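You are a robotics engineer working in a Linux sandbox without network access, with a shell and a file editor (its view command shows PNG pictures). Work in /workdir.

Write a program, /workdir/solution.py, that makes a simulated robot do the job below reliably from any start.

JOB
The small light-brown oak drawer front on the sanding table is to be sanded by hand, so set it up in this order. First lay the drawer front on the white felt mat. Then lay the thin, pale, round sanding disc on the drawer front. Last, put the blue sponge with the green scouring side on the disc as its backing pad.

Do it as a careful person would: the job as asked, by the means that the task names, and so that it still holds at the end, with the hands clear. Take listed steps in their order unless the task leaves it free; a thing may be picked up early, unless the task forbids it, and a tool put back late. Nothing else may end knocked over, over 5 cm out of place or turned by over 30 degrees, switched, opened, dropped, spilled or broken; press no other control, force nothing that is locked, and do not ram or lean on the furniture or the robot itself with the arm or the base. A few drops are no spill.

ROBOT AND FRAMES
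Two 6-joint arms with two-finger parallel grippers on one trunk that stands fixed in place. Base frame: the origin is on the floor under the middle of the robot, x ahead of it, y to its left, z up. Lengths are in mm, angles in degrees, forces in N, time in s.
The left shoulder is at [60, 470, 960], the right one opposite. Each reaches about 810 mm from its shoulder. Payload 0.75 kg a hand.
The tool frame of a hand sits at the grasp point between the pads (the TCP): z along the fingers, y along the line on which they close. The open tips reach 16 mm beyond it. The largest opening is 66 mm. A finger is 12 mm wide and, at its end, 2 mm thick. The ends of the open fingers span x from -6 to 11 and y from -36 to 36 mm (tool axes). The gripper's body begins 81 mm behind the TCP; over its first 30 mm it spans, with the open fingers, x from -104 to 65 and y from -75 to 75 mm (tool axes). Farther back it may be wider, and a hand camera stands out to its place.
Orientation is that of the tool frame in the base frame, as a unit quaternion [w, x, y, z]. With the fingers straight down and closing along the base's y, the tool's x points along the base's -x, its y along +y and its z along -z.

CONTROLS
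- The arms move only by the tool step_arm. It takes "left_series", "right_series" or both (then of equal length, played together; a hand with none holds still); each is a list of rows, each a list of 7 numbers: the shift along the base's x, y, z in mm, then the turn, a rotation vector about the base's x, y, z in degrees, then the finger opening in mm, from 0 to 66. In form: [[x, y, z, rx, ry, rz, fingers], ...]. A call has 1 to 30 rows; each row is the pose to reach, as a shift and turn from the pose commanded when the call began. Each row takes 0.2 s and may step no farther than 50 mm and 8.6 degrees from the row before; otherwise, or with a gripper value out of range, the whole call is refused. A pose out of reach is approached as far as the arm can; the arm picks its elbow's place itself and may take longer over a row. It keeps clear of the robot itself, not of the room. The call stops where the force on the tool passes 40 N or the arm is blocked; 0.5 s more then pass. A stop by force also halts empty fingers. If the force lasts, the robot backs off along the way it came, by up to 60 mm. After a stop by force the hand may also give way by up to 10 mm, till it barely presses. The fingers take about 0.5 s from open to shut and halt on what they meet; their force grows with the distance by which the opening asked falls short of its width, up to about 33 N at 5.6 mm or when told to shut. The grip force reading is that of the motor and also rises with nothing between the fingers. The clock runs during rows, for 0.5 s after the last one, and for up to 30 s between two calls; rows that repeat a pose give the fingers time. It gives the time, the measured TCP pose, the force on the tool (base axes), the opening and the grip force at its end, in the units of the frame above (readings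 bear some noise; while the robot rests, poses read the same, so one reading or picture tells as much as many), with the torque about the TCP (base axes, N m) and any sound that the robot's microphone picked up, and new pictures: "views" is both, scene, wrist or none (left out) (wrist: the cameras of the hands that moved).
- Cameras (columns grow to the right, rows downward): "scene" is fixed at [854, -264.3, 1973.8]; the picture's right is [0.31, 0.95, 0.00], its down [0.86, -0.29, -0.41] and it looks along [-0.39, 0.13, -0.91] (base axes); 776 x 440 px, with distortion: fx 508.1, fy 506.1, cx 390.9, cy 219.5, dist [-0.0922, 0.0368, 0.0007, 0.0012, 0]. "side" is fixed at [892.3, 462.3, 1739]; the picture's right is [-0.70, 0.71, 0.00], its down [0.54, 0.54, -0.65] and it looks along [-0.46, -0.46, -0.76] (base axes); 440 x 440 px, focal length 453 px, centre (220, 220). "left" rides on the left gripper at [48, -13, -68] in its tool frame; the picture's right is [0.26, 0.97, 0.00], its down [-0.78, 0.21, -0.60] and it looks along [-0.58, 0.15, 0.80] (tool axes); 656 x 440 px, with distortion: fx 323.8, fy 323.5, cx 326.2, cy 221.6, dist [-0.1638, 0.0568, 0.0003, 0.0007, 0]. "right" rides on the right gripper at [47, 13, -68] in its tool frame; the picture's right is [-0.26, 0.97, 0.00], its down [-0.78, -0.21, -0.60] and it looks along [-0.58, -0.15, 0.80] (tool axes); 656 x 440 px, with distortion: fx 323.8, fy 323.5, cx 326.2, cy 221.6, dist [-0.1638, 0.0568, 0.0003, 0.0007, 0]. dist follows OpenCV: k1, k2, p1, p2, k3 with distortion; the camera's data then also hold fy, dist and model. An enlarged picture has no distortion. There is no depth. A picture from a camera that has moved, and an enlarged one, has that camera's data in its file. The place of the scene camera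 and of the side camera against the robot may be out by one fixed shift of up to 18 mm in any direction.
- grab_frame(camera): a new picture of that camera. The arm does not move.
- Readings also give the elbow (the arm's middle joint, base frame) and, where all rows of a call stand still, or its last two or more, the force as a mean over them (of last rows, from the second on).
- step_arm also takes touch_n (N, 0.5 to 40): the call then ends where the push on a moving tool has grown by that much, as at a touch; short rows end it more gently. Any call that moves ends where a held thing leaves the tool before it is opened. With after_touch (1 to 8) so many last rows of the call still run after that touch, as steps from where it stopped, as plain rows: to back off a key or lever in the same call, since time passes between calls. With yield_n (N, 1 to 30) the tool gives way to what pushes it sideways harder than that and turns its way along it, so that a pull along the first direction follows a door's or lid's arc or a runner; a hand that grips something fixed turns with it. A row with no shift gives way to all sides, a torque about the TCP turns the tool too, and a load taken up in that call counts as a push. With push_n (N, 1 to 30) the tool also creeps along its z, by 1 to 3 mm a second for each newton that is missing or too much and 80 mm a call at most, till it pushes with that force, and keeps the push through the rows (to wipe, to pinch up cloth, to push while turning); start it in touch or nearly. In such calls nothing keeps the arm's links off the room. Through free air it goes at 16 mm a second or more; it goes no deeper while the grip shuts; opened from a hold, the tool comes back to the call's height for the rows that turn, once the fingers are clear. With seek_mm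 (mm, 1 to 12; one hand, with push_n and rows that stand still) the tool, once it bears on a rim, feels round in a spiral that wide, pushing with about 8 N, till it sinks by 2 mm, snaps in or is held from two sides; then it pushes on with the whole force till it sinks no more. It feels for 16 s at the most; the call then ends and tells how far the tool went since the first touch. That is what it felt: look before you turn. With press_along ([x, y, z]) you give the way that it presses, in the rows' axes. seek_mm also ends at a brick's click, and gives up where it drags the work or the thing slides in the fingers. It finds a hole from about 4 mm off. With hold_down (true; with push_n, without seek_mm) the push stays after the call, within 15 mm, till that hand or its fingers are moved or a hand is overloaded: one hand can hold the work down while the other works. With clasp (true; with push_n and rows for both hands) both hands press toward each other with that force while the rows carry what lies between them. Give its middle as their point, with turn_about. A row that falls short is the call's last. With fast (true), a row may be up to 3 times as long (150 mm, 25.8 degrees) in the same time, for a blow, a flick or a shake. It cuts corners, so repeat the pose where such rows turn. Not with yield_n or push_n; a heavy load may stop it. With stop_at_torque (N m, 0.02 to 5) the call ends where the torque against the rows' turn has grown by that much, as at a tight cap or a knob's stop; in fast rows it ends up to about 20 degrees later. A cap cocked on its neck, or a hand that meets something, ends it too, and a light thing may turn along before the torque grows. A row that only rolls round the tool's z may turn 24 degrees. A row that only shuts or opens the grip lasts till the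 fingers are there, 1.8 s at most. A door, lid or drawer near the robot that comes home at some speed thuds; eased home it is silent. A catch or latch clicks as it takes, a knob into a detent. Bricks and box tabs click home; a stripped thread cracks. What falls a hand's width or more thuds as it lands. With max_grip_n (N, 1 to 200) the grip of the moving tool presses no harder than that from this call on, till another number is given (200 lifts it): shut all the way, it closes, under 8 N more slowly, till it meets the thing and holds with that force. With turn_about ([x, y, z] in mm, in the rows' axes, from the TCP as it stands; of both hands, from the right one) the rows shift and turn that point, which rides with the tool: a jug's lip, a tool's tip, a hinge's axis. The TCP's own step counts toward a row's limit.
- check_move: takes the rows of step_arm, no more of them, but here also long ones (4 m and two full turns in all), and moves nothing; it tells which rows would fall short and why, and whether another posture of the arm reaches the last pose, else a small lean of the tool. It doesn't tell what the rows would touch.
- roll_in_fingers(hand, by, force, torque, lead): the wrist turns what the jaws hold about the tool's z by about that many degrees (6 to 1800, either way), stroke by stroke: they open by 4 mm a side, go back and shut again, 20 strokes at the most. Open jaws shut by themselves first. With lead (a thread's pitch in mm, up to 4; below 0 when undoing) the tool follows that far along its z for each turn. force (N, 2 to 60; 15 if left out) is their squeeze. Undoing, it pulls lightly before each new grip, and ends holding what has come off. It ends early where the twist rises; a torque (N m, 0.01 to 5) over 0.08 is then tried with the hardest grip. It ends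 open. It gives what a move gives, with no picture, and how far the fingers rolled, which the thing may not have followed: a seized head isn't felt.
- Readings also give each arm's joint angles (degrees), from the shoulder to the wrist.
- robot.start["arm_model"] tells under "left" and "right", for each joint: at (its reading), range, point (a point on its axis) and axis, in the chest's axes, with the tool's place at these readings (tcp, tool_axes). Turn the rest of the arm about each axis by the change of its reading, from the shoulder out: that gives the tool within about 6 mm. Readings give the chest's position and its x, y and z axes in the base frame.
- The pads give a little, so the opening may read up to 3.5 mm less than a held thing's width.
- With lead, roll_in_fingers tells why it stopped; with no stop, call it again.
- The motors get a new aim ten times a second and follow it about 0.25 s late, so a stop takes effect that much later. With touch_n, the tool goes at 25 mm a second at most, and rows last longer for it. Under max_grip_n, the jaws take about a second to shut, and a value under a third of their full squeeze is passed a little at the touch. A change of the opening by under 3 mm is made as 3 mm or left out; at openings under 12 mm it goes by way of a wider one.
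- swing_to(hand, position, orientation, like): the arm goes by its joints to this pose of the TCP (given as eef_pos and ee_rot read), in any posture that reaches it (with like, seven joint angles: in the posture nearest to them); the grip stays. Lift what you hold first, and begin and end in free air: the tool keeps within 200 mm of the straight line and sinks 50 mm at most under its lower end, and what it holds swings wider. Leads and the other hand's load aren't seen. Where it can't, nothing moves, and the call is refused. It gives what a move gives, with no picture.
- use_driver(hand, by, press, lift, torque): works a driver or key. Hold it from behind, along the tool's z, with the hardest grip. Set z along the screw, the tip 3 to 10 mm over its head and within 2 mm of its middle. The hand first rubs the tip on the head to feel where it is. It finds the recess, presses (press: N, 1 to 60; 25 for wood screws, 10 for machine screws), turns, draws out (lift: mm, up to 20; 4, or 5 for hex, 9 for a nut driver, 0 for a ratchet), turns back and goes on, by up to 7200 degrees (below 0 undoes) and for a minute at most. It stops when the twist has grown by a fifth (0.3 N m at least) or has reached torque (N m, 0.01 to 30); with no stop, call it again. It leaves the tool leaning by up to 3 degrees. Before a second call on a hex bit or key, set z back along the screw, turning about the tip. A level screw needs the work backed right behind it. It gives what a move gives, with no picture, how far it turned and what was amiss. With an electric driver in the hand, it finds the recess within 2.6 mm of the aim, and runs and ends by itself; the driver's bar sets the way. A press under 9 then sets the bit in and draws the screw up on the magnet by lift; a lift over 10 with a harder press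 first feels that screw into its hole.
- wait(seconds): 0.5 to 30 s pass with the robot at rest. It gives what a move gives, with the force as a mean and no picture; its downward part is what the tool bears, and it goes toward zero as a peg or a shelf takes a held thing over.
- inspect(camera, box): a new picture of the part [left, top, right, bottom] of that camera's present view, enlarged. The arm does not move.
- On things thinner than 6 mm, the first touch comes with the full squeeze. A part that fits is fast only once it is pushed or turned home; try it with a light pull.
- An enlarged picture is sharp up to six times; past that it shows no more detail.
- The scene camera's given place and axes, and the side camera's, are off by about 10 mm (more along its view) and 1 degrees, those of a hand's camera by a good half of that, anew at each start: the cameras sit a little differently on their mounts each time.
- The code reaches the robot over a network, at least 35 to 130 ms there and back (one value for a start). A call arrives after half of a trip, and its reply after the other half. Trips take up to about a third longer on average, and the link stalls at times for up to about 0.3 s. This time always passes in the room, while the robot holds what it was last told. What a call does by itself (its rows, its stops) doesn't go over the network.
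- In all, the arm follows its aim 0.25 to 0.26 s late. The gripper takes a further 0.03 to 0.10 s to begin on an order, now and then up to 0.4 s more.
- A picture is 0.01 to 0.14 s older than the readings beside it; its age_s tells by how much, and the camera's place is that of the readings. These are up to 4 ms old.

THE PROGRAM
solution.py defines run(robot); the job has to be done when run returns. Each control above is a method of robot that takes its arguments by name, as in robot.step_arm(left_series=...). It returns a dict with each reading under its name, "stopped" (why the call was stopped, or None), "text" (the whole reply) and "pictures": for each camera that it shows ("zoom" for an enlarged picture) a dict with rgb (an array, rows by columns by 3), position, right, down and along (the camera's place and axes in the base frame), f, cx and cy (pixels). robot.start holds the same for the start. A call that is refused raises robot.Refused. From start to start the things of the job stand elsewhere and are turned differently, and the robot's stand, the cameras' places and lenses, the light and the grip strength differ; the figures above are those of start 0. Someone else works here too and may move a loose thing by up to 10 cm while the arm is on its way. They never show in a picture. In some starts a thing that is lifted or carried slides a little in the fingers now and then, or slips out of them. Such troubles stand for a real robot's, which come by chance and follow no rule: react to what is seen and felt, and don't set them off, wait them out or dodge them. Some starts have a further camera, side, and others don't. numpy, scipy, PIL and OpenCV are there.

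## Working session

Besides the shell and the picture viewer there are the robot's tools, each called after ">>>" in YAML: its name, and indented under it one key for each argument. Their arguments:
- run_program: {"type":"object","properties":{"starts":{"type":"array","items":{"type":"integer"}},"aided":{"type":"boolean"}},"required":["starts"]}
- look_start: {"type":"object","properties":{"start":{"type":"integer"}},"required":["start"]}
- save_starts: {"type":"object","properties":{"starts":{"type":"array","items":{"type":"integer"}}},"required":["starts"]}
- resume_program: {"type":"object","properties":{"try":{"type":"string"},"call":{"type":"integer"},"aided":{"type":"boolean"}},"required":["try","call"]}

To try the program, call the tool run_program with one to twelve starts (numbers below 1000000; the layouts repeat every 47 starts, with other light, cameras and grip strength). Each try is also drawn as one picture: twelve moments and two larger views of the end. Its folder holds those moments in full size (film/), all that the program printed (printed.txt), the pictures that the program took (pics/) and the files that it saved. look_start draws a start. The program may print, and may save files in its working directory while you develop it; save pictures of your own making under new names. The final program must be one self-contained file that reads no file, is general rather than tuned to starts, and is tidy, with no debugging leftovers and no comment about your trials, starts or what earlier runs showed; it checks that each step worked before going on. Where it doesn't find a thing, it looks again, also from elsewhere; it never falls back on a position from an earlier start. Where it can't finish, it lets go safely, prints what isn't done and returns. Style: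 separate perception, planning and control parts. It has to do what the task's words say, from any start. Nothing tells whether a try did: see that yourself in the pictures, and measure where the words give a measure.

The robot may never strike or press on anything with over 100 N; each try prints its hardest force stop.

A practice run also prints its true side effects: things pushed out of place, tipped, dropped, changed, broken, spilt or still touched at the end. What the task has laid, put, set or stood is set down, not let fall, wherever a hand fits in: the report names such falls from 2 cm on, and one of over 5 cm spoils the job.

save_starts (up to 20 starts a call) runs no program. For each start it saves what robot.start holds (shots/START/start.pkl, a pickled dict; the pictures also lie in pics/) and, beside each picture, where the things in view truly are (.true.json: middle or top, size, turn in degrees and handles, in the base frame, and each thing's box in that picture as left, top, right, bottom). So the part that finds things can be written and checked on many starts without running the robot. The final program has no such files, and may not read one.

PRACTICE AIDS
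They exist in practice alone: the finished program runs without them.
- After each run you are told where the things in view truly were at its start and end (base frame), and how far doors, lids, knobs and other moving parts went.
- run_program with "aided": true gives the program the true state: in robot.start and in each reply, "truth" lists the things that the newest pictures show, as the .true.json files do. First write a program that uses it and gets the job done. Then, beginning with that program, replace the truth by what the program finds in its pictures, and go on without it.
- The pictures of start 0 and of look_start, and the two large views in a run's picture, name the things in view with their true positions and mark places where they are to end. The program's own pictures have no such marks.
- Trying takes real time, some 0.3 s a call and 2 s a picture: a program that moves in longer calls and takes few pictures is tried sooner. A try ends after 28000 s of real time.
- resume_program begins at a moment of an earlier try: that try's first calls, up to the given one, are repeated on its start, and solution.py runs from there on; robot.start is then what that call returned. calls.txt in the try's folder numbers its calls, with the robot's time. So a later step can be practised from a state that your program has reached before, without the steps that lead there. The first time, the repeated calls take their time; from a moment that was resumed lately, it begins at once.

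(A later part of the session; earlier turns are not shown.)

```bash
            frames = [pinch.carried(front, stage).shifted(2 * UP) for stage in stages]
            hand.follow(frames[1:], 10, start=pinch)
        finally:
            hand.set_fingers(42)
            hand.follow([hand.frame.shifted(40 * UP)], 12)

    def carry_front(self):
        hand = self.right
        goal = plan_front_carry(hand.arm, self.world)
        try:
            grip = self.take_by_faces(hand, "front", front_grip, FRONT_BITE, 48)
            if not 11 < hand.opening < 24:
                raise Setback("the fingers missed the drawer front")
            front = facing_inward(self.world["front"])
            above = goal.shifted((CARRY_GAP + 2) * UP)
            hand.reach(grip.carried(front, front.at_height(above.place[2])), 3, 6)
            for frame in hand.frame.way_to(grip.carried(front, above), 70):
                hand.follow([frame], 18)
            seen = self.overhead.held(front.carried(grip, hand.frame))
            if seen is None:
                raise Setback("the drawer front isn't in the hand as it was")
            target = hand.frame.shifted((goal.place - seen.place) * [1, 1, 0])
            hand.reach(target, 2)
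            hand.follow([target.shifted((goal.place[2] - seen.place[2] - 3) * UP)], 4, start=hand.frame)
        finally:
            hand.set_fingers(48)
            hand.follow([stand_off(hand.frame, FRONT_BITE + 8)], 12)

    def lay_disc(self):
        hand, disc = self.left, self.world["disc"]
        hand.calibrate(self.world, disc)
        if can_take_by_faces(hand.arm, disc_grip(disc), DISC_BITE, others_than(self.world, "disc")):
            self.carry_disc()
        else:
            self.rake("disc", plan_disc_rake(hand.arm, self.world, 40), 40, 7)

    def carry_disc(self):
        hand = self.left
        try:
            grip = self.take_by_faces(hand, "disc", disc_grip, DISC_BITE, 30)
            if not 0.4 < hand.opening < 5:
                raise Setback("the fingers missed the disc")
            disc, front = self.world["disc"], self.world["front"]
            frames, goal = plan_disc_carry(hand.arm, self.world, grip)
            hand.reach(frames[0], 3, 10)
            hand.follow(frames[1:], 20)
            hand.look(others_than(self.world, "disc"))
            hand.reach(frames[2], 2)
            seen = self.overhead.held(disc.carried(grip, hand.frame))
            if seen is None:
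                raise Setback("the disc isn't in the hand as it was")
            ahead = yawed(bearing(hand.frame.axes[:, 2]))[:, 0]
            target = frames[2].shifted((goal - seen.place + hand.frame.place - frames[2].place + 5 * ahead) * [1, 1, 0])
            hand.reach(target, 1.5)
            touching = target.shifted(-CARRY_GAP * UP)
            hand.follow([touching], 4, start=hand.frame)
            hand.set_fingers(16)
            lowered = disc_release(touching, front)
            hand.follow([lowered, lowered.shifted(-32 * ahead)], 5)
        finally:
            hand.set_fingers(30)
            hand.follow([stand_off(hand.frame, DISC_BITE)], 12)

    def put_sponge(self):
        hand = self.left
        hand.calibrate(self.world, self.world["sponge"])
        plans = list(sponge_plans(hand.arm, self.world))
        if not plans:
            return self.rake("sponge", plan_sponge_rake(hand.arm, self.world, 44), 44, 0)
        half_turn, lean, back, goal = best_of(plans, "take the sponge")
        sponge = self.world["sponge"] = replace(self.world["sponge"], axes=self.world["sponge"].axes @ yawed(half_turn))
        hand.set_fingers(WIDE_OPEN)
        grip = self.close_in(hand, "sponge", lambda thing: sponge_grip(thing, lean, back), (sponge.top + 60, sponge.top + 22))
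        sponge = self.world["sponge"]
        for height in (sponge.top + 8, sponge.top - 6, grip.place[2]):
            hand.reach(grip.at_height(height), 1.2, 7)
        hand.set_fingers(0, 8)
        try:
            if hand.opening < 10:
                raise Setback("the fingers missed the sponge")
            above = goal.shifted(CARRY_GAP * UP)
            lifted = sponge.at_height(max(above.place[2], sponge.place[2] + 6))
            hand.reach(grip.carried(sponge, lifted), 3, 12)
            for frame in hand.frame.way_to(grip.carried(sponge, above), 90, 30):
                hand.follow([frame], 22)
            hand.look(others_than(self.world, "sponge"))
            seen = self.overhead.held(sponge.carried(grip, hand.frame)) or sponge.carried(grip, hand.frame)
            target = grip.carried(sponge, above)
            target = target.shifted((goal.place - seen.carried(hand.frame, target).place) * [1, 1, 0])
            hand.reach(target, 1.5)
            hand.follow([target.shifted(-(CARRY_GAP + 2) * UP)], 4, start=hand.frame)
        finally:
            hand.set_fingers(WIDE_OPEN)
            hand.follow([hand.frame.shifted(45 * UP)], 9)

    # ---- the whole ----

    def work(self):
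        for _ in range(24):
            try:
                self.look_over_table()
                step = self.next_step()
                if step is None:
                    return True
                (self.left if step == self.lay_front else self.right).park()
                step()
            except (Setback, self.robot.Refused) as setback:
                print("Setback:", setback)
            for hand in (self.left, self.right):
                hand.park()
        return False


def run(robot):
    print("Done." if Job(robot).work() else "Not done.")
E
cat > build.sh <<'E'
cd /workdir/src; cat p1.py p2.py p3.py > work.py; python -m pyflakes work.py 2>/dev/null; python -c "import work"
E
sh build.sh
cat > ../dev/harness.py <<'E'
import sys; sys.path[:0]=['/workdir/src','/workdir/dev']
import work, numpy as np, pickle, traceback, functools
from work import *
np.set_printoptions(precision=1,suppress=True,linewidth=200)
def dbg(*a): print(*a,file=open('dbg.txt','a'))
class Rob:
    def __init__(s,r): s.r=r; s.start=r.start; s.Refused=r.Refused; s.truth={}; s.n=0; s.t=0; s.org=None; s.see(r.start); s.calls=[]
    def see(s,r):
        s.t=r.get('t',s.t)
        for t in r.get('truth') or []:
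            for k,n in (('front','oak'),('mat','mat'),('disc','disc'),('sponge','sponge')):
                if n in t['name']: s.truth[k]=t
        if s.org is None and 'mat' in s.truth: m=s.truth['mat']['centre']; s.org=np.array([m[0]-61.5,m[1]+22,920.])
    def __getattr__(s,k):
        f=getattr(s.r,k)
        def g(**kw):
            s.n+=1; r=f(**kw); s.see(r); s.last=r; s.calls.append((s.n,k,kw,{a:b for a,b in r.items() if a!='pictures'})); return r
        return g
    def true(s,k):
        t=s.truth.get(k)
        if not t: return ''
        return f"true {np.array(t['centre'][:2])-s.org[:2]} z{np.array(t.get('foot_top_z') or [t.get('top_z')])-920} yaw {t.get('yaw')} tilt {t.get('tilt')}"
R=None; LOOKS=[]; MOVES=[]
def th(t): return 'None' if t is None else f'{t.name} {t.place} yaw {t.yaw:.1f}'
def wrap(cls,name,after,before=None):
    f=getattr(cls,name)
    @functools.wraps(f)
    def g(*a,**k):
        n=R.n
        if before: before(*a,**k)
        r=f(*a,**k)
        if after: after(r,n,*a,**k)
        return r
    setattr(cls,name,g)
def st(h):
    F=R.last.get(h.side+'_ft_force')
    return f'#{R.n} t{R.t} {h.side[0]} tip {h.frame.place} op {h.opening} gf {R.last.get(h.side+"_grasp_force")} F {F} q {h.joints.round().astype(int)}'
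depth=[0]
def hooks():
    def rb(*a,**k): depth[0]+=1
    f0=Hand.reach
    def reach(h,frame,*a,**k):
        n=R.n; depth[0]+=1
        try: f0(h,frame,*a,**k)
        finally: depth[0]-=1; dbg('  reach',R.n-n,'err',h.frame.place-frame.place,st(h))
    Hand.reach=reach
    def fa(r,n,h,frames,step=20,start=None):
        MOVES.append((h.side,R.n,depth[0],start is not None,h.frame.place-frames[-1].place,h.joints.copy(),h.arm.posture_near(h.command,h.joints)-h.joints))
        if not depth[0]: dbg('  follow','C' if start else ' ','err',h.frame.place-frames[-1].place,st(h))
    wrap(Hand,'follow',fa)
    wrap(Hand,'set_fingers',lambda r,n,h,*a,**k:dbg('  fingers',a,st(h)))
    wrap(Hand,'travel',lambda r,n,h,*a,**k:dbg('  travel',st(h),R.last.get('stopped') or ''))
    wrap(Hand,'look',lambda r,n,h,*a,**k:dbg(f'  look #{R.n}',r[0] is not None,r[1],'dp',h.arm.shift+(R.org if R.org is not None else 0),'dR',turn_of(h.arm.twist)))
    f1=work.register_hand_camera
    def reg(prior,lm):
        lm=list(lm); LOOKS.append((R.n,prior,lm,dict(R.truth))); return f1(prior,lm)
    work.register_hand_camera=reg
    f2=work.fit_outline
    def fit(v,t):
        r=f2(v,t); fit.last=r; return r
    work.fit_outline=fit
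    wrap(Hand,'sight',lambda r,n,h,w,k:dbg('  sight',th(r),f'{fit.last[1]:.2f} {fit.last[2]:.1f}',R.true(k)))
    wrap(Overhead,'held',lambda r,n,o,e:dbg(f'  held #{R.n}',th(r),'exp',e.place,f'{fit.last[1]:.2f} {fit.last[2]:.1f}',R.true(e.name)))
    def sv(r,n,*a):
        dbg(f'SURVEY #{n}-{R.n} t{R.t}')
        for k in SIZES: dbg('   ',th(r.get(k)),R.true(k))
    wrap(Job,'survey',sv)
    for k in ('drag_front','carry_front','rake','carry_disc','put_sponge','nudge_disc'):
        if hasattr(Job,k): wrap(Job,k,None,lambda *a,k=k,**kw:dbg('STEP',k,f'#{R.n} t{R.t}'))
    work.print=lambda *a:(dbg('PRINT',f'#{R.n}',*a),print(*[str(x)[:110] for x in a]))
def run(robot):
    global R
    R=Rob(robot); hooks()
    try: work.run(R)
    except Exception: dbg(traceback.format_exc()); raise
    finally: pickle.dump(dict(looks=LOOKS,moves=MOVES,calls=R.calls,org=R.org),open('log.pkl','wb'))
E
cat > ../solution.py <<'E'
import sys; sys.path.insert(0,'/workdir/dev')
from harness import run
E
cd ..; cat > dev/e.py <<'E'
import sys; sys.path[:0]=['/workdir/dev','/workdir/src']
from work import *; import util, pickle, time
np.set_printoptions(precision=1,suppress=True,linewidth=160)
def truths(s):
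    t=util.truth(s); g=lambda k:[x for n,x in t.items() if k in n][0]
    m=g('mat')['centre']; org=np.array([m[0]-61.5,m[1]+22,920.]); o={}
    for k,n in (('mat','mat'),('front','oak'),('disc','disc'),('sponge','sponge')):
        x=g(n); yaw=x.get('yaw',0)
        if k=='mat': yaw+=90
        if k=='sponge':
            C=np.array(x['corners'])[:,:2]; e=[C[1]-C[0]+C[2]-C[3],C[2]-C[1]+C[3]-C[0]]; yaw=bearing(max(e,key=norm))
        o[k]=Thing(np.r_[np.array(x['centre'][:2])-org[:2],0],yawed(yaw),k)
    return org,o
E
cat > dev/plan.py <<'E'
from e import *
r=util.start(5)
for side in ('left','right'):
    A=Arm(side,np.zeros(3),np.eye(3)); w,*x=r[side+'_ee_rot']; ax=Rotation.from_quat([*x,w]).as_matrix(); f=Frame(r[side+'_eef_pos']+ax@TIP,ax)
    q=A.postures(f); print(q[0],r[side+'_joint angles'],A.frame_at(q[1]).place-f.place,abs(A.frame_at(q[1]).axes-ax).max()<1e-6,sideways(side,0).round().tolist())
def hl(f): z=f.axes[:,2]; return f'h{bearing(-f.axes[:,0] if abs(f.axes[2,1])<.1 else z):.0f} l{np.degrees(np.arccos(-z[2])):.0f}'
for s in range(34):
    org,W=truths(s); L=Arm('left',-org,np.eye(3)); Rr=Arm('right',-org,np.eye(3)); o=[s]; t0=time.time()
    try:
        p,st=plan_front_drag(Rr,W); o+=['drag',hl(p),st[0].local(p.place)[:2].round(),f'{Rr.strain([p]):.1f}']; W['front']=st[-1]
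        g=front_grip(W['front']); o+=[can_take_by_faces(Rr,g,45,[]),f'{Rr.strain([stand_off(g,45)],True):.1f}']
        W['front']=plan_front_carry(Rr,W); o+=[f"yaw{W['front'].yaw:.0f}"]
        fr=plan_disc_rake(L,W,40); b=yawed(bearing(fr[0].axes[:,2]))[:,0]; o+=['| rake',hl(fr[0]),f'{L.strain(fr):.1f}',f'x{fr[0].place[0]:.0f}']
        W['disc']=replace(W['disc'],place=(fr[1].place-65*b)*[1,1,0])
        fr,goal=plan_disc_carry(L,W,disc_grip(W['disc'])); o+=['| lay',hl(fr[1]),hl(fr[2]),f'{goal[0]:.0f} {L.strain(fr,True):.1f}']
        W['disc']=replace(W['disc'],place=np.r_[goal[:2],29])
        pl=list(sponge_plans(L,W))
        if not pl:
            fr=plan_sponge_rake(L,W,44); o+=['| RAKE',hl(fr[0]),f'{L.strain(fr):.1f}',f'x{fr[0].place[0]:.0f}']; W['sponge']=W['sponge'].shifted((fr[1].place-fr[0].place)*.92); pl=list(sponge_plans(L,W))
        c,(ht,lean,back,goal)=min(pl,key=lambda x:x[0]); sp=replace(W['sponge'],axes=W['sponge'].axes@yawed(ht))
        o+=['| sp',f'{c:.1f} l{lean} b{back}',*[L.postures(L.as_read(sponge_grip(x,lean,back)))[0][[2,4]].round().astype(int) for x in (sp,goal)]]
    except (Setback,ValueError) as e: o.append(e)
    print(*o,f'{time.time()-t0:.1f}s')
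E
sed -i 's/^SIZES = .*/SIZES = {"mat": (172, 152, 8), "front": (300, 150, 21), "disc": (125, 125, 2), "sponge": (90, 60, 32)}/' src/p1.py; sh src/build.sh; python dev/plan.py
```

```text
[ 59.6   8.3  71.2   0.  101.2  59.6] [59.6, 8.4, 0.0, 71.2, 0.1, 101.2, 59.6] [ 0. -0.  0.] True [[-0.0, 0.0, 1.0], [1.0, 0.0, 0.0], [-0.0, 1.0, -0.0]]
[ 60.7  20.7  53.1   0.1 107.   60.6] [60.7, 20.8, 0.0, 53.2, 0.0, 106.8, 60.6] [-0.  0.  0.] True [[-0.0, -0.0, 1.0], [-1.0, 0.0, 0.0], [-0.0, -1.0, -0.0]]
0 drag h8 l12 [ -0. -66.] 0.0 True 0.0 yaw0 | rake h-0 l45 0.3 x243 | lay h-30 l84 h-60 l66 62 0.1 | sp 3.0 l40 b0 [93 53] [69 39] 0.5s
1 drag h-85 l0 [  0. -66.] 0.0 True 0.0 yaw0 | rake h-0 l45 0.0 x165 | lay h-35 l84 h-70 l66 62 0.0 | sp 6.0 l45 b24 [120  11] [55 39] 0.4s
2 drag h-11 l12 [  0. -66.] 0.0 True 0.0 yaw0 | rake h-0 l30 0.0 x149 | lay h-35 l84 h-70 l66 62 0.0 | sp 4.0 l50 b0 [96 73] [67 27] 0.4s
3 drag h-1 l0 [  0. -66.] 0.0 True 0.0 yaw0 | rake h-0 l25 0.0 x213 | lay h-35 l84 h-70 l66 62 0.0 | sp 3.3 l40 b0 [95 70] [68 40] 0.5s
4 drag h-4 l0 [  0. -66.] 0.0 True 0.0 yaw0 | rake h-0 l15 0.0 x152 | lay h-35 l84 h-70 l66 62 0.0 | sp 2.9 l40 b0 [110  49] [68 40] 0.4s
5 drag h-3 l0 [ -0. -66.] 0.0 True 0.0 yaw0 | rake h-0 l25 0.1 x131 | lay h-35 l84 h-70 l66 62 0.0 | sp 3.9 l50 b0 [113  64] [64 28] 0.5s
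6 drag h-36 l0 [  0. -66.] 0.0 True 0.0 yaw0 | rake h-0 l25 0.0 x152 | lay h-35 l84 h-70 l66 62 0.0 | sp 5.7 l50 b24 [104  68] [61 30] 0.4s
7 drag h40 l0 [ -0. -66.] 0.0 True 0.0 yaw0 | rake h-0 l20 0.1 x166 | lay h-35 l84 h-70 l66 62 0.0 | sp 2.8 l40 b0 [100  43] [68 40] 0.4s
8 drag h24 lnan [ 0. 66.] 0.0 True 0.7 yaw0 | rake h-0 l30 0.0 x128 | lay h-35 l84 h-70 l66 62 0.0 | RAKE h-19 l40 0.0 x230 | sp 13.2 l50 b24 [80 85] [48 36] 0.7s
9 drag h-88 l0 [ -0. -66.] 0.0 True 0.0 yaw0 | rake h-0 l45 0.9 x250 | lay h-30 l84 h-60 l66 62 0.1 | sp 2.7 l40 b0 [106  29] [69 39] 0.5s
10 drag h-27 l0 [  0. -66.] 0.0 True 0.0 yaw0 | rake h-0 l20 0.1 x160 | lay h-35 l84 h-70 l66 62 0.0 | sp 5.4 l50 b24 [118  44] [61 30] 0.5s
11 drag h-23 l0 [ -0. -66.] 0.0 True 0.0 yaw0 | rake h-0 l30 0.0 x176 | lay h-35 l84 h-70 l66 62 0.0 | sp 6.0 l50 b12 [122   8] [56 32] 0.4s
12 drag h29 l0 [ -0. -66.] 0.0 True 0.0 yaw0 | rake h-0 l15 0.0 x141 | lay h-35 l84 h-70 l66 62 0.0 | sp 2.7 l40 b0 [113  25] [68 40] 0.4s
13 drag h-0 l12 [  0. -66.] 0.0 True 0.0 yaw0 | rake h-24 l45 3.3 x190 | lay h-30 l84 h-60 l66 62 0.2 | sp 11.9 l50 b24 [49 68] [51 34] 0.5s
14 drag h-0 l0 [  0. -66.] 0.0 True 0.0 yaw0 | rake h-0 l30 0.2 x147 | lay h-35 l84 h-70 l66 62 0.0 | sp 3.6 l50 b0 [102  51] [67 27] 0.5s
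15 drag h11 lnan [ -0. -66.] 0.3 True 0.0 yaw0 | rake h-0 l20 0.1 x171 | lay h-35 l84 h-70 l66 62 0.0 | sp 4.1 l40 b12 [117  19] [60 43] 0.5s
16 drag h-36 l0 [  0. -66.] 0.0 True 0.7 yaw0 | rake h-0 l40 0.0 x135 | lay h-35 l84 h-70 l66 62 0.0 | sp 13.3 l50 b24 [90 87] [48 36] 0.4s
17 drag h40 l0 [ -0. -66.] 0.0 True 0.0 yaw0 | rake h-0 l30 0.1 x224 | lay h-35 l84 h-70 l66 62 0.0 | sp 3.6 l40 b0 [100  79] [68 40] 0.5s
18 drag h20 l0 [ -0. -66.] 0.1 True 0.0 yaw0 | rake h-0 l15 0.0 x157 | lay h-35 l84 h-70 l66 62 0.0 | sp 3.6 l40 b0 [66 87] [68 40] 0.6s
19 drag h-21 l0 [  0. -66.] 0.0 True 0.0 yaw0 | rake h-0 l30 0.0 x169 | lay h-35 l84 h-70 l66 62 0.0 | sp 3.7 l50 b0 [111  58] [67 27] 0.5s
20 drag h-27 l0 [  0. -66.] 0.0 True 0.0 yaw0 | rake h-0 l45 0.0 x182 | lay h-35 l84 h-70 l66 62 0.0 | sp 7.0 l50 b0 [50 85] [50 35] 0.5s
21 drag h37 l12 [ -0. -66.] 0.0 True 0.0 yaw0 | rake h-19 l45 2.4 x226 | lay h-35 l84 h-70 l66 62 0.0 | sp 6.0 l50 b24 [92 83] [61 30] 0.4s
22 drag h29 l0 [ -0. -66.] 0.1 True 0.0 yaw0 | rake h-0 l15 0.0 x134 | lay h-35 l84 h-70 l66 62 0.0 | sp 3.2 l40 b0 [117  62] [68 40] 0.5s
23 drag h-42 l0 [ -0. -66.] 0.0 True 1.3 yaw0 | rake h-0 l40 0.2 x209 | lay h-35 l84 h-70 l66 62 0.2 | sp 6.5 l50 b24 [97 79] [57 32] 0.4s
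24 drag h27 l12 [ -0. -66.] 0.0 True 0.0 yaw0 | rake h-0 l45 0.0 x158 | lay h-35 l84 h-70 l66 62 0.0 | sp 5.3 l50 b12 [88 16] [56 32] 0.5s
25 drag h-0 l0 [  0. -66.] 0.0 True 0.0 yaw0 | rake h-0 l35 0.0 x147 | lay h-35 l84 h-70 l66 62 0.0 | sp 3.9 l50 b0 [71 72] [67 27] 0.4s
26 drag h39 l0 [-0. 66.] 0.0 True 0.7 yaw0 | rake h-10 l45 0.2 x182 | lay h-35 l84 h-70 l66 62 0.0 | sp 13.0 l50 b24 [97 73] [48 36] 0.4s
27 drag h-20 l0 [ -0. -66.] 0.0 True 1.3 yaw0 | rake h-32 l45 1.9 x230 | lay h-35 l84 h-70 l66 62 0.2 | sp 5.9 l50 b24 [118  38] [57 32] 0.4s
28 drag h-0 l0 [  0. -66.] 0.0 True 0.0 yaw0 | rake h-0 l40 0.0 x242 | lay h-35 l84 h-70 l66 62 0.0 | sp 2.9 l40 b0 [120  44] [68 40] 0.5s
29 drag h-92 l0 [ -0. -66.] 0.0 True 0.0 yaw0 | rake h-0 l25 0.0 x148 | lay h-35 l84 h-70 l66 62 0.0 | sp 3.7 l50 b0 [114  55] [67 27] 0.5s
30 drag h-1 l0 [  0. -66.] 0.0 True 0.0 yaw0 | rake h-0 l35 0.0 x143 | lay h-35 l84 h-70 l66 62 0.0 | RAKE h-21 l45 0.2 x253 | sp 6.1 l50 b24 [64 91] [61 30] 0.6s
31 drag h-12 l0 [ -0. -66.] 0.0 True 0.0 yaw0 | rake h-29 l45 2.6 x197 | lay h-35 l84 h-70 l66 62 0.0 | sp 5.6 l50 b24 [73 65] [61 30] 0.4s
32 drag h1 l12 [ -0. -66.] 0.0 True 0.0 yaw0 | rake h-12 l45 1.4 x235 | lay h-35 l84 h-70 l66 62 0.0 | sp 3.4 l50 b0 [104  29] [67 27] 0.4s
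33 drag h8 l12 [  0. -66.] 0.0 True 0.0 yaw0 | rake h-0 l30 0.1 x153 | lay h-35 l84 h-70 l66 62 0.0 | sp 5.6 l50 b24 [101  61] [61 30] 0.4s/workdir/dev/plan.py:6: RuntimeWarning: invalid value encountered in arccos
  def hl(f): z=f.axes[:,2]; return f'h{bearing(-f.axes[:,0] if abs(f.axes[2,1])<.1 else z):.0f} l{np.degrees(np.arccos(-z[2])):.0f}'
```

```bash
cd /workdir; ls; wc -l src/*.py dev/harness.py; cat src/p1.py
```

```text
dev
pics
runs
shots
solution.py
src
start0
   465 src/p1.py
   289 src/p2.py
   398 src/p3.py
  1152 src/work.py
    76 dev/harness.py
  2380 total
"""Sets up a drawer front for hand sanding: front on the mat, disc on the front, sponge on the disc.

All places are in the table frame (mm): x inward from the table's front edge, y to the left of
the seam between its two perforated panels, z up from its top. Its axes are those of the base.
The holes of the table top serve every camera as a calibration target.
"""
from dataclasses import dataclass, replace
from functools import cache
from itertools import product

import cv2
import numpy as np
from scipy.ndimage import map_coordinates
from scipy.optimize import least_squares
from scipy.spatial import cKDTree
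from scipy.spatial.transform import Rotation


# ======================================================================================
# Geometry
# ======================================================================================

UP = np.array([0.0, 0.0, 1.0])

SIZES = {"mat": (172, 152, 8), "front": (300, 150, 21), "disc": (125, 125, 2), "sponge": (90, 60, 32)}
RIM_WIDTH, RIM_HEIGHT = 18, 5


def turn(vector):
    """Rotation matrix of a rotation vector in degrees."""
    return Rotation.from_rotvec(np.asarray(vector, float), degrees=True).as_matrix()


def turn_of(matrix):
    """Rotation vector in degrees of a rotation matrix."""
    return Rotation.from_matrix(matrix).as_rotvec(degrees=True)


def yawed(angle):
    return turn(angle * UP)


def wrapped(angle, period=360):
    return (angle + period / 2) % period - period / 2


def bearing(vector):
    return np.degrees(np.arctan2(vector[1], vector[0]))


def norm(vector):
    return np.linalg.norm(vector, axis=-1)


@dataclass(frozen=True)
class Frame:
    """A place and three axes. A hand's frame has the tool's axes and sits between the fingertips."""
    place: np.ndarray
    axes: np.ndarray

    @property
    def yaw(self):
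        return bearing(self.axes[:, 0])

    def point(self, local):
        return self.place + np.asarray(local, float) @ self.axes.T

    def local(self, points):
        return (points - self.place) @ self.axes

    def shifted(self, shift):
        return replace(self, place=self.place + shift)

    def at_height(self, height):
        return self.shifted((height - self.place[2]) * UP)

    def carried(self, before, after):
        """This frame once something that it is fixed to has gone from before to after."""
        return replace(self, place=after.point(before.local(self.place)), axes=after.axes @ before.axes.T @ self.axes)

    def way_to(self, other, step, turn_step=5):
        """Frames from here to the other, in even steps of so many mm and degrees at most."""
        shift, angles = other.place - self.place, turn_of(other.axes @ self.axes.T)
        count = int(max(norm(shift) / step, norm(angles) / turn_step)) + 1
        return [replace(self, place=self.place + share * shift, axes=turn(share * angles) @ self.axes)
                for share in np.arange(1, count + 1) / count]


@dataclass(frozen=True)
class Thing(Frame):
    """A box or disc. Its frame sits in the middle of its underside, with x along the long side."""
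    name: str

    @property
    def size(self):
        return np.array(SIZES[self.name], float)

    @property
    def top(self):
        return self.place[2] + self.size[2]

    def gap(self, points):
        """Level distance of points from the outline, negative inside it."""
        flat = self.local(points)[..., :2]
        if self.name == "disc":
            return norm(flat) - self.size[0] / 2
        beyond = abs(flat) - self.size[:2] / 2
        return norm(np.maximum(beyond, 0)) + np.minimum(beyond.max(axis=-1), 0)

    def gap_to(self, other):
        return min(self.gap(other.outline()[0]).min(), other.gap(self.outline()[0]).min())

    def outline(self):
        """Points round the underside's edge and their outward normals."""
        points, normals = local_outline(self.name)
        return self.point(points), normals @ self.axes.T


@cache
def local_outline(name):
    half = np.array(SIZES[name]) / 2
    if name == "disc":
        normals = np.array([yawed(angle)[:, 0] for angle in range(0, 360, 6)])
        return normals * half[0], normals
    points, normals = [], []
    for axis, sign in product((0, 1), (-1, 1)):
        span = half[1 - axis] - 8
        for offset in np.linspace(-span, span, int(min(span / 2.2, 22))):
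            normals.append(sign * np.eye(3)[axis])
            points.append(normals[-1] * half[axis] + np.eye(3)[1 - axis] * offset)
    return np.array(points), np.array(normals)


# ======================================================================================
# Perception
# ======================================================================================

ROW_PITCH, HOLE_PITCH = 25.5, 25.6
HOLES = np.array([[ROW_PITCH * (row + 0.5), y, 0.0] for row in range(28) for k in range(28)
                  for y in (-8.6 - 25.89 * (k + row % 2 / 2), 21.2 + 25.32 * (k - row % 2 / 2))])
HOLE_TREE = cKDTree(HOLES)
HOLE_SHIFTS = np.array([[ROW_PITCH * row, HOLE_PITCH * k / 2, 0.0] for row in range(-4, 5)
                        for k in range(-8, 9) if (row + k) % 2 == 0])
ROUGH_ORIGIN = np.array([450.0, 0.0, 920.0])    # where the search for the table begins (base frame)
WORK_AREA = (-170, 400, -620, 720)

# One finger's edges that its hand camera sees (tool frame; y from the finger's inner face).
FINGER_EDGE = np.array([[14.2, 12.6, -8.1], [10.2, 0.05, 15.7], [0.0, -0.15, 15.1], [-8.6, 2.3, -7.8]])


@dataclass(frozen=True)
class View:
    """A picture with its camera's axes and position, and the colour that the table has in it."""
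    picture: dict
    axes: np.ndarray
    position: np.ndarray
    white: np.ndarray = None

    @classmethod
    def of(cls, picture):
        axes = np.array([picture[key] for key in ("right", "down", "along")], float).T
        return cls(picture, Rotation.from_matrix(axes).as_matrix(), np.array(picture["position"], float))

    @property
    def lens(self):
        p = self.picture
        matrix = np.array([[p["f"], 0, p["cx"]], [0, p.get("fy", p["f"]), p["cy"]], [0, 0, 1.0]])
        return matrix, np.array(p.get("dist", np.zeros(5)), float)

    def moved(self, shift, angles=(0, 0, 0)):
        return replace(self, axes=turn(angles) @ self.axes, position=self.position + shift)

    def project(self, points):
        matrix, (k1, k2, p1, p2, k3) = self.lens
        seen = (points - self.position) @ self.axes
        x, y = (np.clip(seen[..., i] / np.maximum(seen[..., 2], 1e-3), -3, 3) for i in (0, 1))
        r2 = np.minimum(x * x + y * y, 4)
        gain = 1 + k1 * r2 + k2 * r2 ** 2 + k3 * r2 ** 3
        bent = np.stack([x * gain + 2 * p1 * x * y + p2 * (r2 + 2 * x * x),
                         y * gain + p1 * (r2 + 2 * y * y) + 2 * p2 * x * y], axis=-1)
        return bent * np.diag(matrix)[:2] + matrix[:2, 2]

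    def rays(self, pixels):
        flat = cv2.undistortPointsIter(pixels.reshape(-1, 1, 2), *self.lens, None, None, (3, 30, 1e-4))
        return np.c_[flat.reshape(-1, 2), np.ones(len(pixels))]

    def on_table(self, rays):
        ways = rays @ self.axes.T
        return self.position - ways * (self.position[2] / np.minimum(ways[:, 2:], -1e-3))

    def colours(self, points):
        """Colours at a two-dimensional array of points; black outside the picture."""
        pixels = self.project(points).astype(np.float32)
        return cv2.remap(self.picture["rgb"].astype(np.float32), pixels, None, cv2.INTER_LINEAR)

    def shows(self, points):
        pixels = self.project(points)
        return np.all((pixels > 1) & (pixels < np.array(self.picture["rgb"].shape[1::-1]) - 2), axis=-1)


def level_grid(area, height, step):
    x, y = np.meshgrid(np.arange(area[0], area[1], step), np.arange(area[2], area[3], step), indexing="ij")
    return np.stack([x, y, np.full(x.shape, height)], axis=-1).astype(float)


def round_kernel(size):
    return cv2.getStructuringElement(cv2.MORPH_ELLIPSE, (size, size))


def find_holes(view, area):
    """Camera rays to the dark spots on a light ground within an area of the table's plane."""
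    grid = level_grid(area, 0, 1)
    grey = view.colours(grid).mean(axis=2)
    smooth = cv2.GaussianBlur(grey, (0, 0), 1)
    ground = cv2.morphologyEx(smooth, cv2.MORPH_CLOSE, round_kernel(17))
    depth = cv2.GaussianBlur(1 - grey / (ground + 1), (0, 0), 2)
    ring = round_kernel(19)
    ring[3:-3, 3:-3] &= 1 - round_kernel(13)
    peaks = (depth == cv2.dilate(depth, np.ones((11, 11)))) & (depth > 0.18)
    peaks &= (cv2.erode(smooth, ring) > 0.72 * ground) & (ground > 60)
    i, j = np.array(np.nonzero(peaks[9:-9, 9:-9])) + 9
    if len(i) == 0:
        return np.zeros((0, 3))
    points = grid[i, j]
    for axis, (before, after) in enumerate([(depth[i - 1, j], depth[i + 1, j]), (depth[i, j - 1], depth[i, j + 1])]):
        points[:, axis] += (before - after) / (2 * (before + after - 2 * depth[i, j]) - 1e-9)
    return view.rays(view.project(points))


def fit_camera(prior, view, rays, points):
    """Robust fit of a camera's pose to rays and their points, held loosely to a prior pose."""
    focal = view.picture["f"]
    weights = np.repeat([0.01, 0.05], 3)
    for spread in (2, 2, 0.5, 0.5, 0.5, 0.5):
        offsets = points - view.position
        seen = offsets @ view.axes
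        misses = focal * (seen[:, :2] / seen[:, 2:] - rays[:, :2])
        slopes = np.zeros((len(points), 2, 3))
        slopes[:, 0, 0] = slopes[:, 1, 1] = focal / seen[:, 2]
        slopes[:, :, 2] = -focal * seen[:, :2] / seen[:, 2:] ** 2
        slopes = slopes @ view.axes.T
        slopes = np.concatenate([-slopes, np.radians(np.cross(slopes, offsets[:, None]))], axis=2)
        trust = 1 / np.sqrt(1 + (norm(misses) / spread) ** 2)
        strayed = np.r_[view.position - prior.position, turn_of(view.axes @ prior.axes.T)]
        system = np.vstack([(slopes * trust[:, None, None]).reshape(-1, 6), np.diag(weights)])
        step = np.linalg.lstsq(system, -np.r_[(misses * trust[:, None]).ravel(), weights * strayed], rcond=None)[0]
        view = view.moved(step[:3], step[3:])
    return view, norm(misses)


def snap_to_holes(prior, view, rays, stages):
    """Match and fit in stages of (rays to use, tolerance); gives the view and how many holes agree."""
    misses = np.zeros(0)
    for chosen, tolerance in stages:
        distances, nearest = HOLE_TREE.query(view.on_table(rays))
        matched = chosen & (distances < tolerance)
        if matched.sum() >= 2:
            view, misses = fit_camera(prior, view, rays[matched], HOLES[nearest[matched]])
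    return view, int((misses < 1).sum())


def settle_on_holes(view, rays):
    """Fit a view that is nearly right to all its holes, and note the table's colour between them."""
    view, count = snap_to_holes(view, view, rays, [(True, 6), (True, 3), (True, 2)])
    between = view.on_table(rays)[:, None] + [[0, 12, 0], [0, -12, 0]]
    return replace(view, white=np.median(view.colours(between).reshape(-1, 3), axis=0) + 1), count


def grow_on_holes(prior, rays):
    """The camera's pose up to a whole shift of the hole pattern, grown outward from a few holes."""
    if len(rays) < 12:
        return None
    spots = prior.on_table(rays)
    company = np.array([len(near) for near in cKDTree(spots).query_ball_point(spots, 45)])
    inside = (spots[:, 0] > 0) & (abs(spots[:, 1]) < 650)
    best, most = None, 11
    for seed in np.argsort(norm(spots - prior.position) / 60 - np.minimum(company, 8) - 9 * inside)[:16:4]:
        away = norm(spots - spots[seed])
        stages = [(away < reach, tolerance) for reach, tolerance in
                  ((32, 7), (58, 6), (90, 5), (140, 4), (220, 3), (350, 2.5), (2000, 2))]
        start = prior.moved(HOLES[HOLE_TREE.query(spots[seed])[1]] - spots[seed])
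        view, count = snap_to_holes(prior, start, rays, stages)
        if count > most:
            best, most = view, count
        if most > 0.8 * len(rays):
            break
    return best


def register_scene_camera(picture):
    """The scene camera's view in the table frame: the first row marks the edge, the best fit the seam."""
    prior = View.of(picture).moved(-ROUGH_ORIGIN)
    rays = find_holes(prior, (-150, 560, -700, 700))
    view = grow_on_holes(prior, rays)
    if view is None:
        return None
    view = view.moved([6 * ROW_PITCH, 0, 0])
    distances, nearest = HOLE_TREE.query(view.on_table(rays))
    rows, counts = np.unique(HOLES[nearest[distances < 2], 0] // ROW_PITCH, return_counts=True)
    first = rows[np.argmax(counts >= 8)]
    trials = [settle_on_holes(view.moved([-first * ROW_PITCH, (k + first % 2 / 2) * HOLE_PITCH, 0]), rays)[0]
              for k in range(-9, 10)]
    return min(trials, key=lambda trial: np.minimum(HOLE_TREE.query(trial.on_table(rays))[0], 2.5).sum())


def register_hand_camera(prior, landmarks):
    """A hand camera's view in the table frame. Of the poses that the holes allow, it takes the one
    in which the landmarks lie where they are known to be, else the one nearest to the prior."""
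    x, y = prior.position[:2] + 120 * prior.axes[:2, 2]
    rays = find_holes(prior, (x - 260, x + 260, y - 260, y + 260))
    view = grow_on_holes(prior, rays)
    if view is None:
        return None
    view, _ = settle_on_holes(view, rays)
    strays = norm((view.position + HOLE_SHIFTS - prior.position)[:, :2])
    shifts = HOLE_SHIFTS[np.argsort(strays)[:19]]
    merits = np.array([sum(edge_evidence(view.moved(shift), thing) for thing in landmarks) for shift in shifts])
    best, second = np.argsort(-merits)[:2]
    confirmed = merits[best] > max(1.3 * merits[second], 12)
    view, count = settle_on_holes(view.moved(shifts[best if confirmed else 0]), rays)
    return (view, confirmed) if count >= 12 else None


def likeness(name, colours, white):
    """How much each colour looks like the named thing, from 0 to 1."""
    logs = np.log((colours + 1) / white)
    red, blue, light = logs[..., 0] - logs[..., 1], logs[..., 2] - logs[..., 1], logs.mean(axis=-1)

    def ramp(value, low, high):
        return np.clip((value - low) / (high - low), 0, 1)

    if name == "front":
        return ramp(red, 0.04, 0.16) * ramp(red - blue, 0.15, 0.55) * ramp(light, -2.2, -1.6)
    if name == "sponge":
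        return ramp(red, -0.05, -0.3) * ramp(light, -2.0, -1.5)
    if name == "mat":
        return ramp(light, -0.05, 0.2) * ramp(np.hypot(red, blue), 0.2, 0.12)
    return ramp(np.hypot(red + 0.032, blue + 0.036), 0.05, 0.012) * ramp(light, -0.8, -0.5)


def edge_profiles(view, thing, offsets):
    """Likeness across a thing's silhouette, at offsets outward from each outline point in view."""
    points, normals = thing.outline()
    upper = (((view.position - points) * normals).sum(axis=1) < 0) | (thing.name in ("mat", "disc"))
    points = points + np.outer(upper, thing.size[2] * thing.axes[:, 2])
    across = points[:, None] + offsets[:, None] * normals[:, None]
    along = np.cross(normals, thing.axes[:, 2])
    colours = np.mean([view.colours(across + k * along[:, None]) for k in range(-3, 4)], axis=0)
    shown = view.shows(across).all(axis=1)
    return points[shown], normals[shown], likeness(thing.name, colours, view.white)[shown]


def edge_evidence(view, thing):
    """Roughly the number of outline points at which the picture has the thing's edge."""
    _, _, profiles = edge_profiles(view, thing, np.array([-5.0, -3.0, 3.0, 5.0]))
    return (profiles @ [0.5, 0.5, -0.5, -0.5]).sum()


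def edge_offsets(view, thing, reach):
    """Outline points, normals and how far outward of each the picture has the thing's edge."""
    offsets = np.arange(-reach - 4, reach + 4.1, 0.5)
    points, normals, profiles = edge_profiles(view, thing, offsets)
    if len(points) == 0:
        return points, normals, np.zeros(0)
    drops = cv2.filter2D(profiles, -1, np.r_[np.ones(6), 0, -np.ones(6)][None] / 6)[:, 8:-8]
    weights = np.maximum(drops - 0.8 * drops.max(axis=1, keepdims=True), 0) + 1e-9
    weights *= abs(np.arange(drops.shape[1]) - drops.argmax(axis=1)[:, None]) <= 5
    found = drops.max(axis=1) > 0.3
    return points[found], normals[found], (weights @ offsets[8:-8] / weights.sum(axis=1))[found]


def fit_outline(view, thing):
    """Slide and turn a thing onto its edges in a view. Gives the thing, the share of its outline
    that agrees, and how firmly the weakest direction is held (in outline points)."""
    radius = thing.size[0] / 2
    for reach in (14, 8, 4, 3):
        points, normals, offsets = edge_offsets(view, thing, reach)
        if len(points) < 8:
            return thing, 0.0, 0.0
        slopes = np.c_[normals[:, :2], np.cross(points - thing.place, normals) @ thing.axes[:, 2] / radius]
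        step = least_squares(lambda s: np.r_[slopes @ s - offsets, 0.05 * s], np.zeros(3),
                             loss="cauchy", f_scale=reach / 4).x
        thing = replace(thing.shifted([*step[:2], 0]), axes=thing.axes @ yawed(np.degrees(step[2] / radius)))
    agreeing = slopes[abs(slopes @ step - offsets) < 2, :2]
    return thing, len(agreeing) / len(thing.outline()[0]), np.linalg.eigvalsh(agreeing.T @ agreeing)[0]


def rough_places(view, name):
    """The best few matches of a thing's footprint, anywhere in the work area."""
    step, size = 4, SIZES[name]
    grid = level_grid(WORK_AREA, 0, step)
    layers = [cv2.blur(view.colours(level_grid(WORK_AREA, height, step / 2)), (3, 3))[::2, ::2]
              for height in (0, size[2])]
    image = likeness(name, np.array(layers), view.white).min(axis=0)
    half = step * int(np.hypot(*size[:2]) / 2 / step + 7)
    window = level_grid((-half, half + 1, -half, half + 1), 0, step)
    shapes = [Thing(np.zeros(3), yawed(yaw), name) for yaw in range(-90, 90, 180 if name == "disc" else 6)]
    matches = []
    for gaps in (shape.gap(window) for shape in shapes):
        inner, outer = (gaps < -2) & (gaps > -30), (gaps > 4) & (gaps < 22)
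        matches.append(cv2.filter2D(image, -1, inner / inner.sum() - outer / outer.sum(), borderType=0))
    best, which = np.max(matches, axis=0), np.argmax(matches, axis=0)
    peaks = np.argwhere((best == cv2.dilate(best, np.ones((21, 21)))) & (best > 0.15))
    peaks = sorted(peaks, key=lambda at: -best[tuple(at)])[:3]
    return [shapes[which[i, j]].shifted(grid[i, j]) for i, j in peaks]


def at_rest(thing, others):
    """The thing, level, on the highest of the others that lies under its middle."""
    under = [other.top for other in others if other.name != thing.name and other.gap(thing.place) < 0]
    return replace(thing, axes=yawed(thing.yaw)).at_height(max(under, default=0.0))


def find_thing(view, name, supports, enlarge=None):
    """The best fit of the named thing in a view, or None; enlarge(thing) may give a sharper view."""
    for rough in rough_places(view, name):
        thing = at_rest(rough, supports)
        thing = thing.shifted((view.position - rough.place) * [1, 1, 0] * thing.place[2] / view.position[2])
        thing, share, _ = fit_outline(view, thing)
        if share > 0.25:
            thing, share, firmness = fit_outline(enlarge(thing) if enlarge else view, at_rest(thing, supports))
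            if share > (0.7 if name == "mat" else 0.55) and firmness > 6:
                return thing
    return None


def locate_camera_on_hand(view, opening):
    """A hand camera's pose in the tool frame, fitted to the outline of the open fingers."""
    points, ahead = [], []
    for sign in (-1, 1):
        corners = (FINGER_EDGE + [0, opening / 2, 0]) * [1, sign, 1]
        for start, end in zip(corners[1:], corners[:-1]):
            line = start + np.linspace(0.12, 0.88, 13)[:, None] * (end - start)
            points.append(line)
            ahead.append(line + sign * 0.02 * (end - start))
    points, ahead = np.vstack(points), np.vstack(ahead)

    def drawn(candidate):
        pixels = candidate.project(points)
        along = candidate.project(ahead) - pixels
        return pixels, along[:, ::-1] * [1, -1] / norm(along)[:, None]

    def grey(pixels, blur):
        image = cv2.GaussianBlur(view.picture["rgb"].mean(axis=2), (0, 0), blur)
        return map_coordinates(image, [pixels[..., 1], pixels[..., 0]], order=1)

    shifts = np.array(list(product(np.arange(-18, 18.1, 1.5), repeat=3)))
    pixels, normals = view.project(points[::2] - shifts[:, None]), drawn(view)[1][::2]
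    contrast = (grey(pixels + 3 * normals, 2) - grey(pixels - 3 * normals, 2)).mean(axis=1)
    change = np.r_[shifts[contrast.argmax()], 0, 0, 0]
    for reach in (6, 4, 3):
        pixels, normals = drawn(view.moved(change[:3], change[3:]))
        offsets = np.arange(-reach, reach + 0.1, 0.25)
        rises = np.gradient(grey(pixels[:, None] + offsets[:, None] * normals[:, None], 0.7), axis=1)
        weights = np.maximum(rises - rises.max(axis=1, keepdims=True) / 2, 0) + 1e-9
        weights *= abs(offsets - offsets[rises.argmax(axis=1)][:, None]) < 2
        edges = pixels + normals * (weights @ offsets / weights.sum(axis=1))[:, None]

        def misses(c):
            across = ((view.moved(c[:3], c[3:]).project(points) - edges) * normals).sum(axis=1)
            return np.r_[across, c * np.repeat([0.1, 1.3], 3)]

        fit = least_squares(misses, change, loss="soft_l1", f_scale=0.6)
        change = fit.x
    return view.moved(change[:3], change[3:]) if np.median(abs(fit.fun)) < 0.5 else None
```

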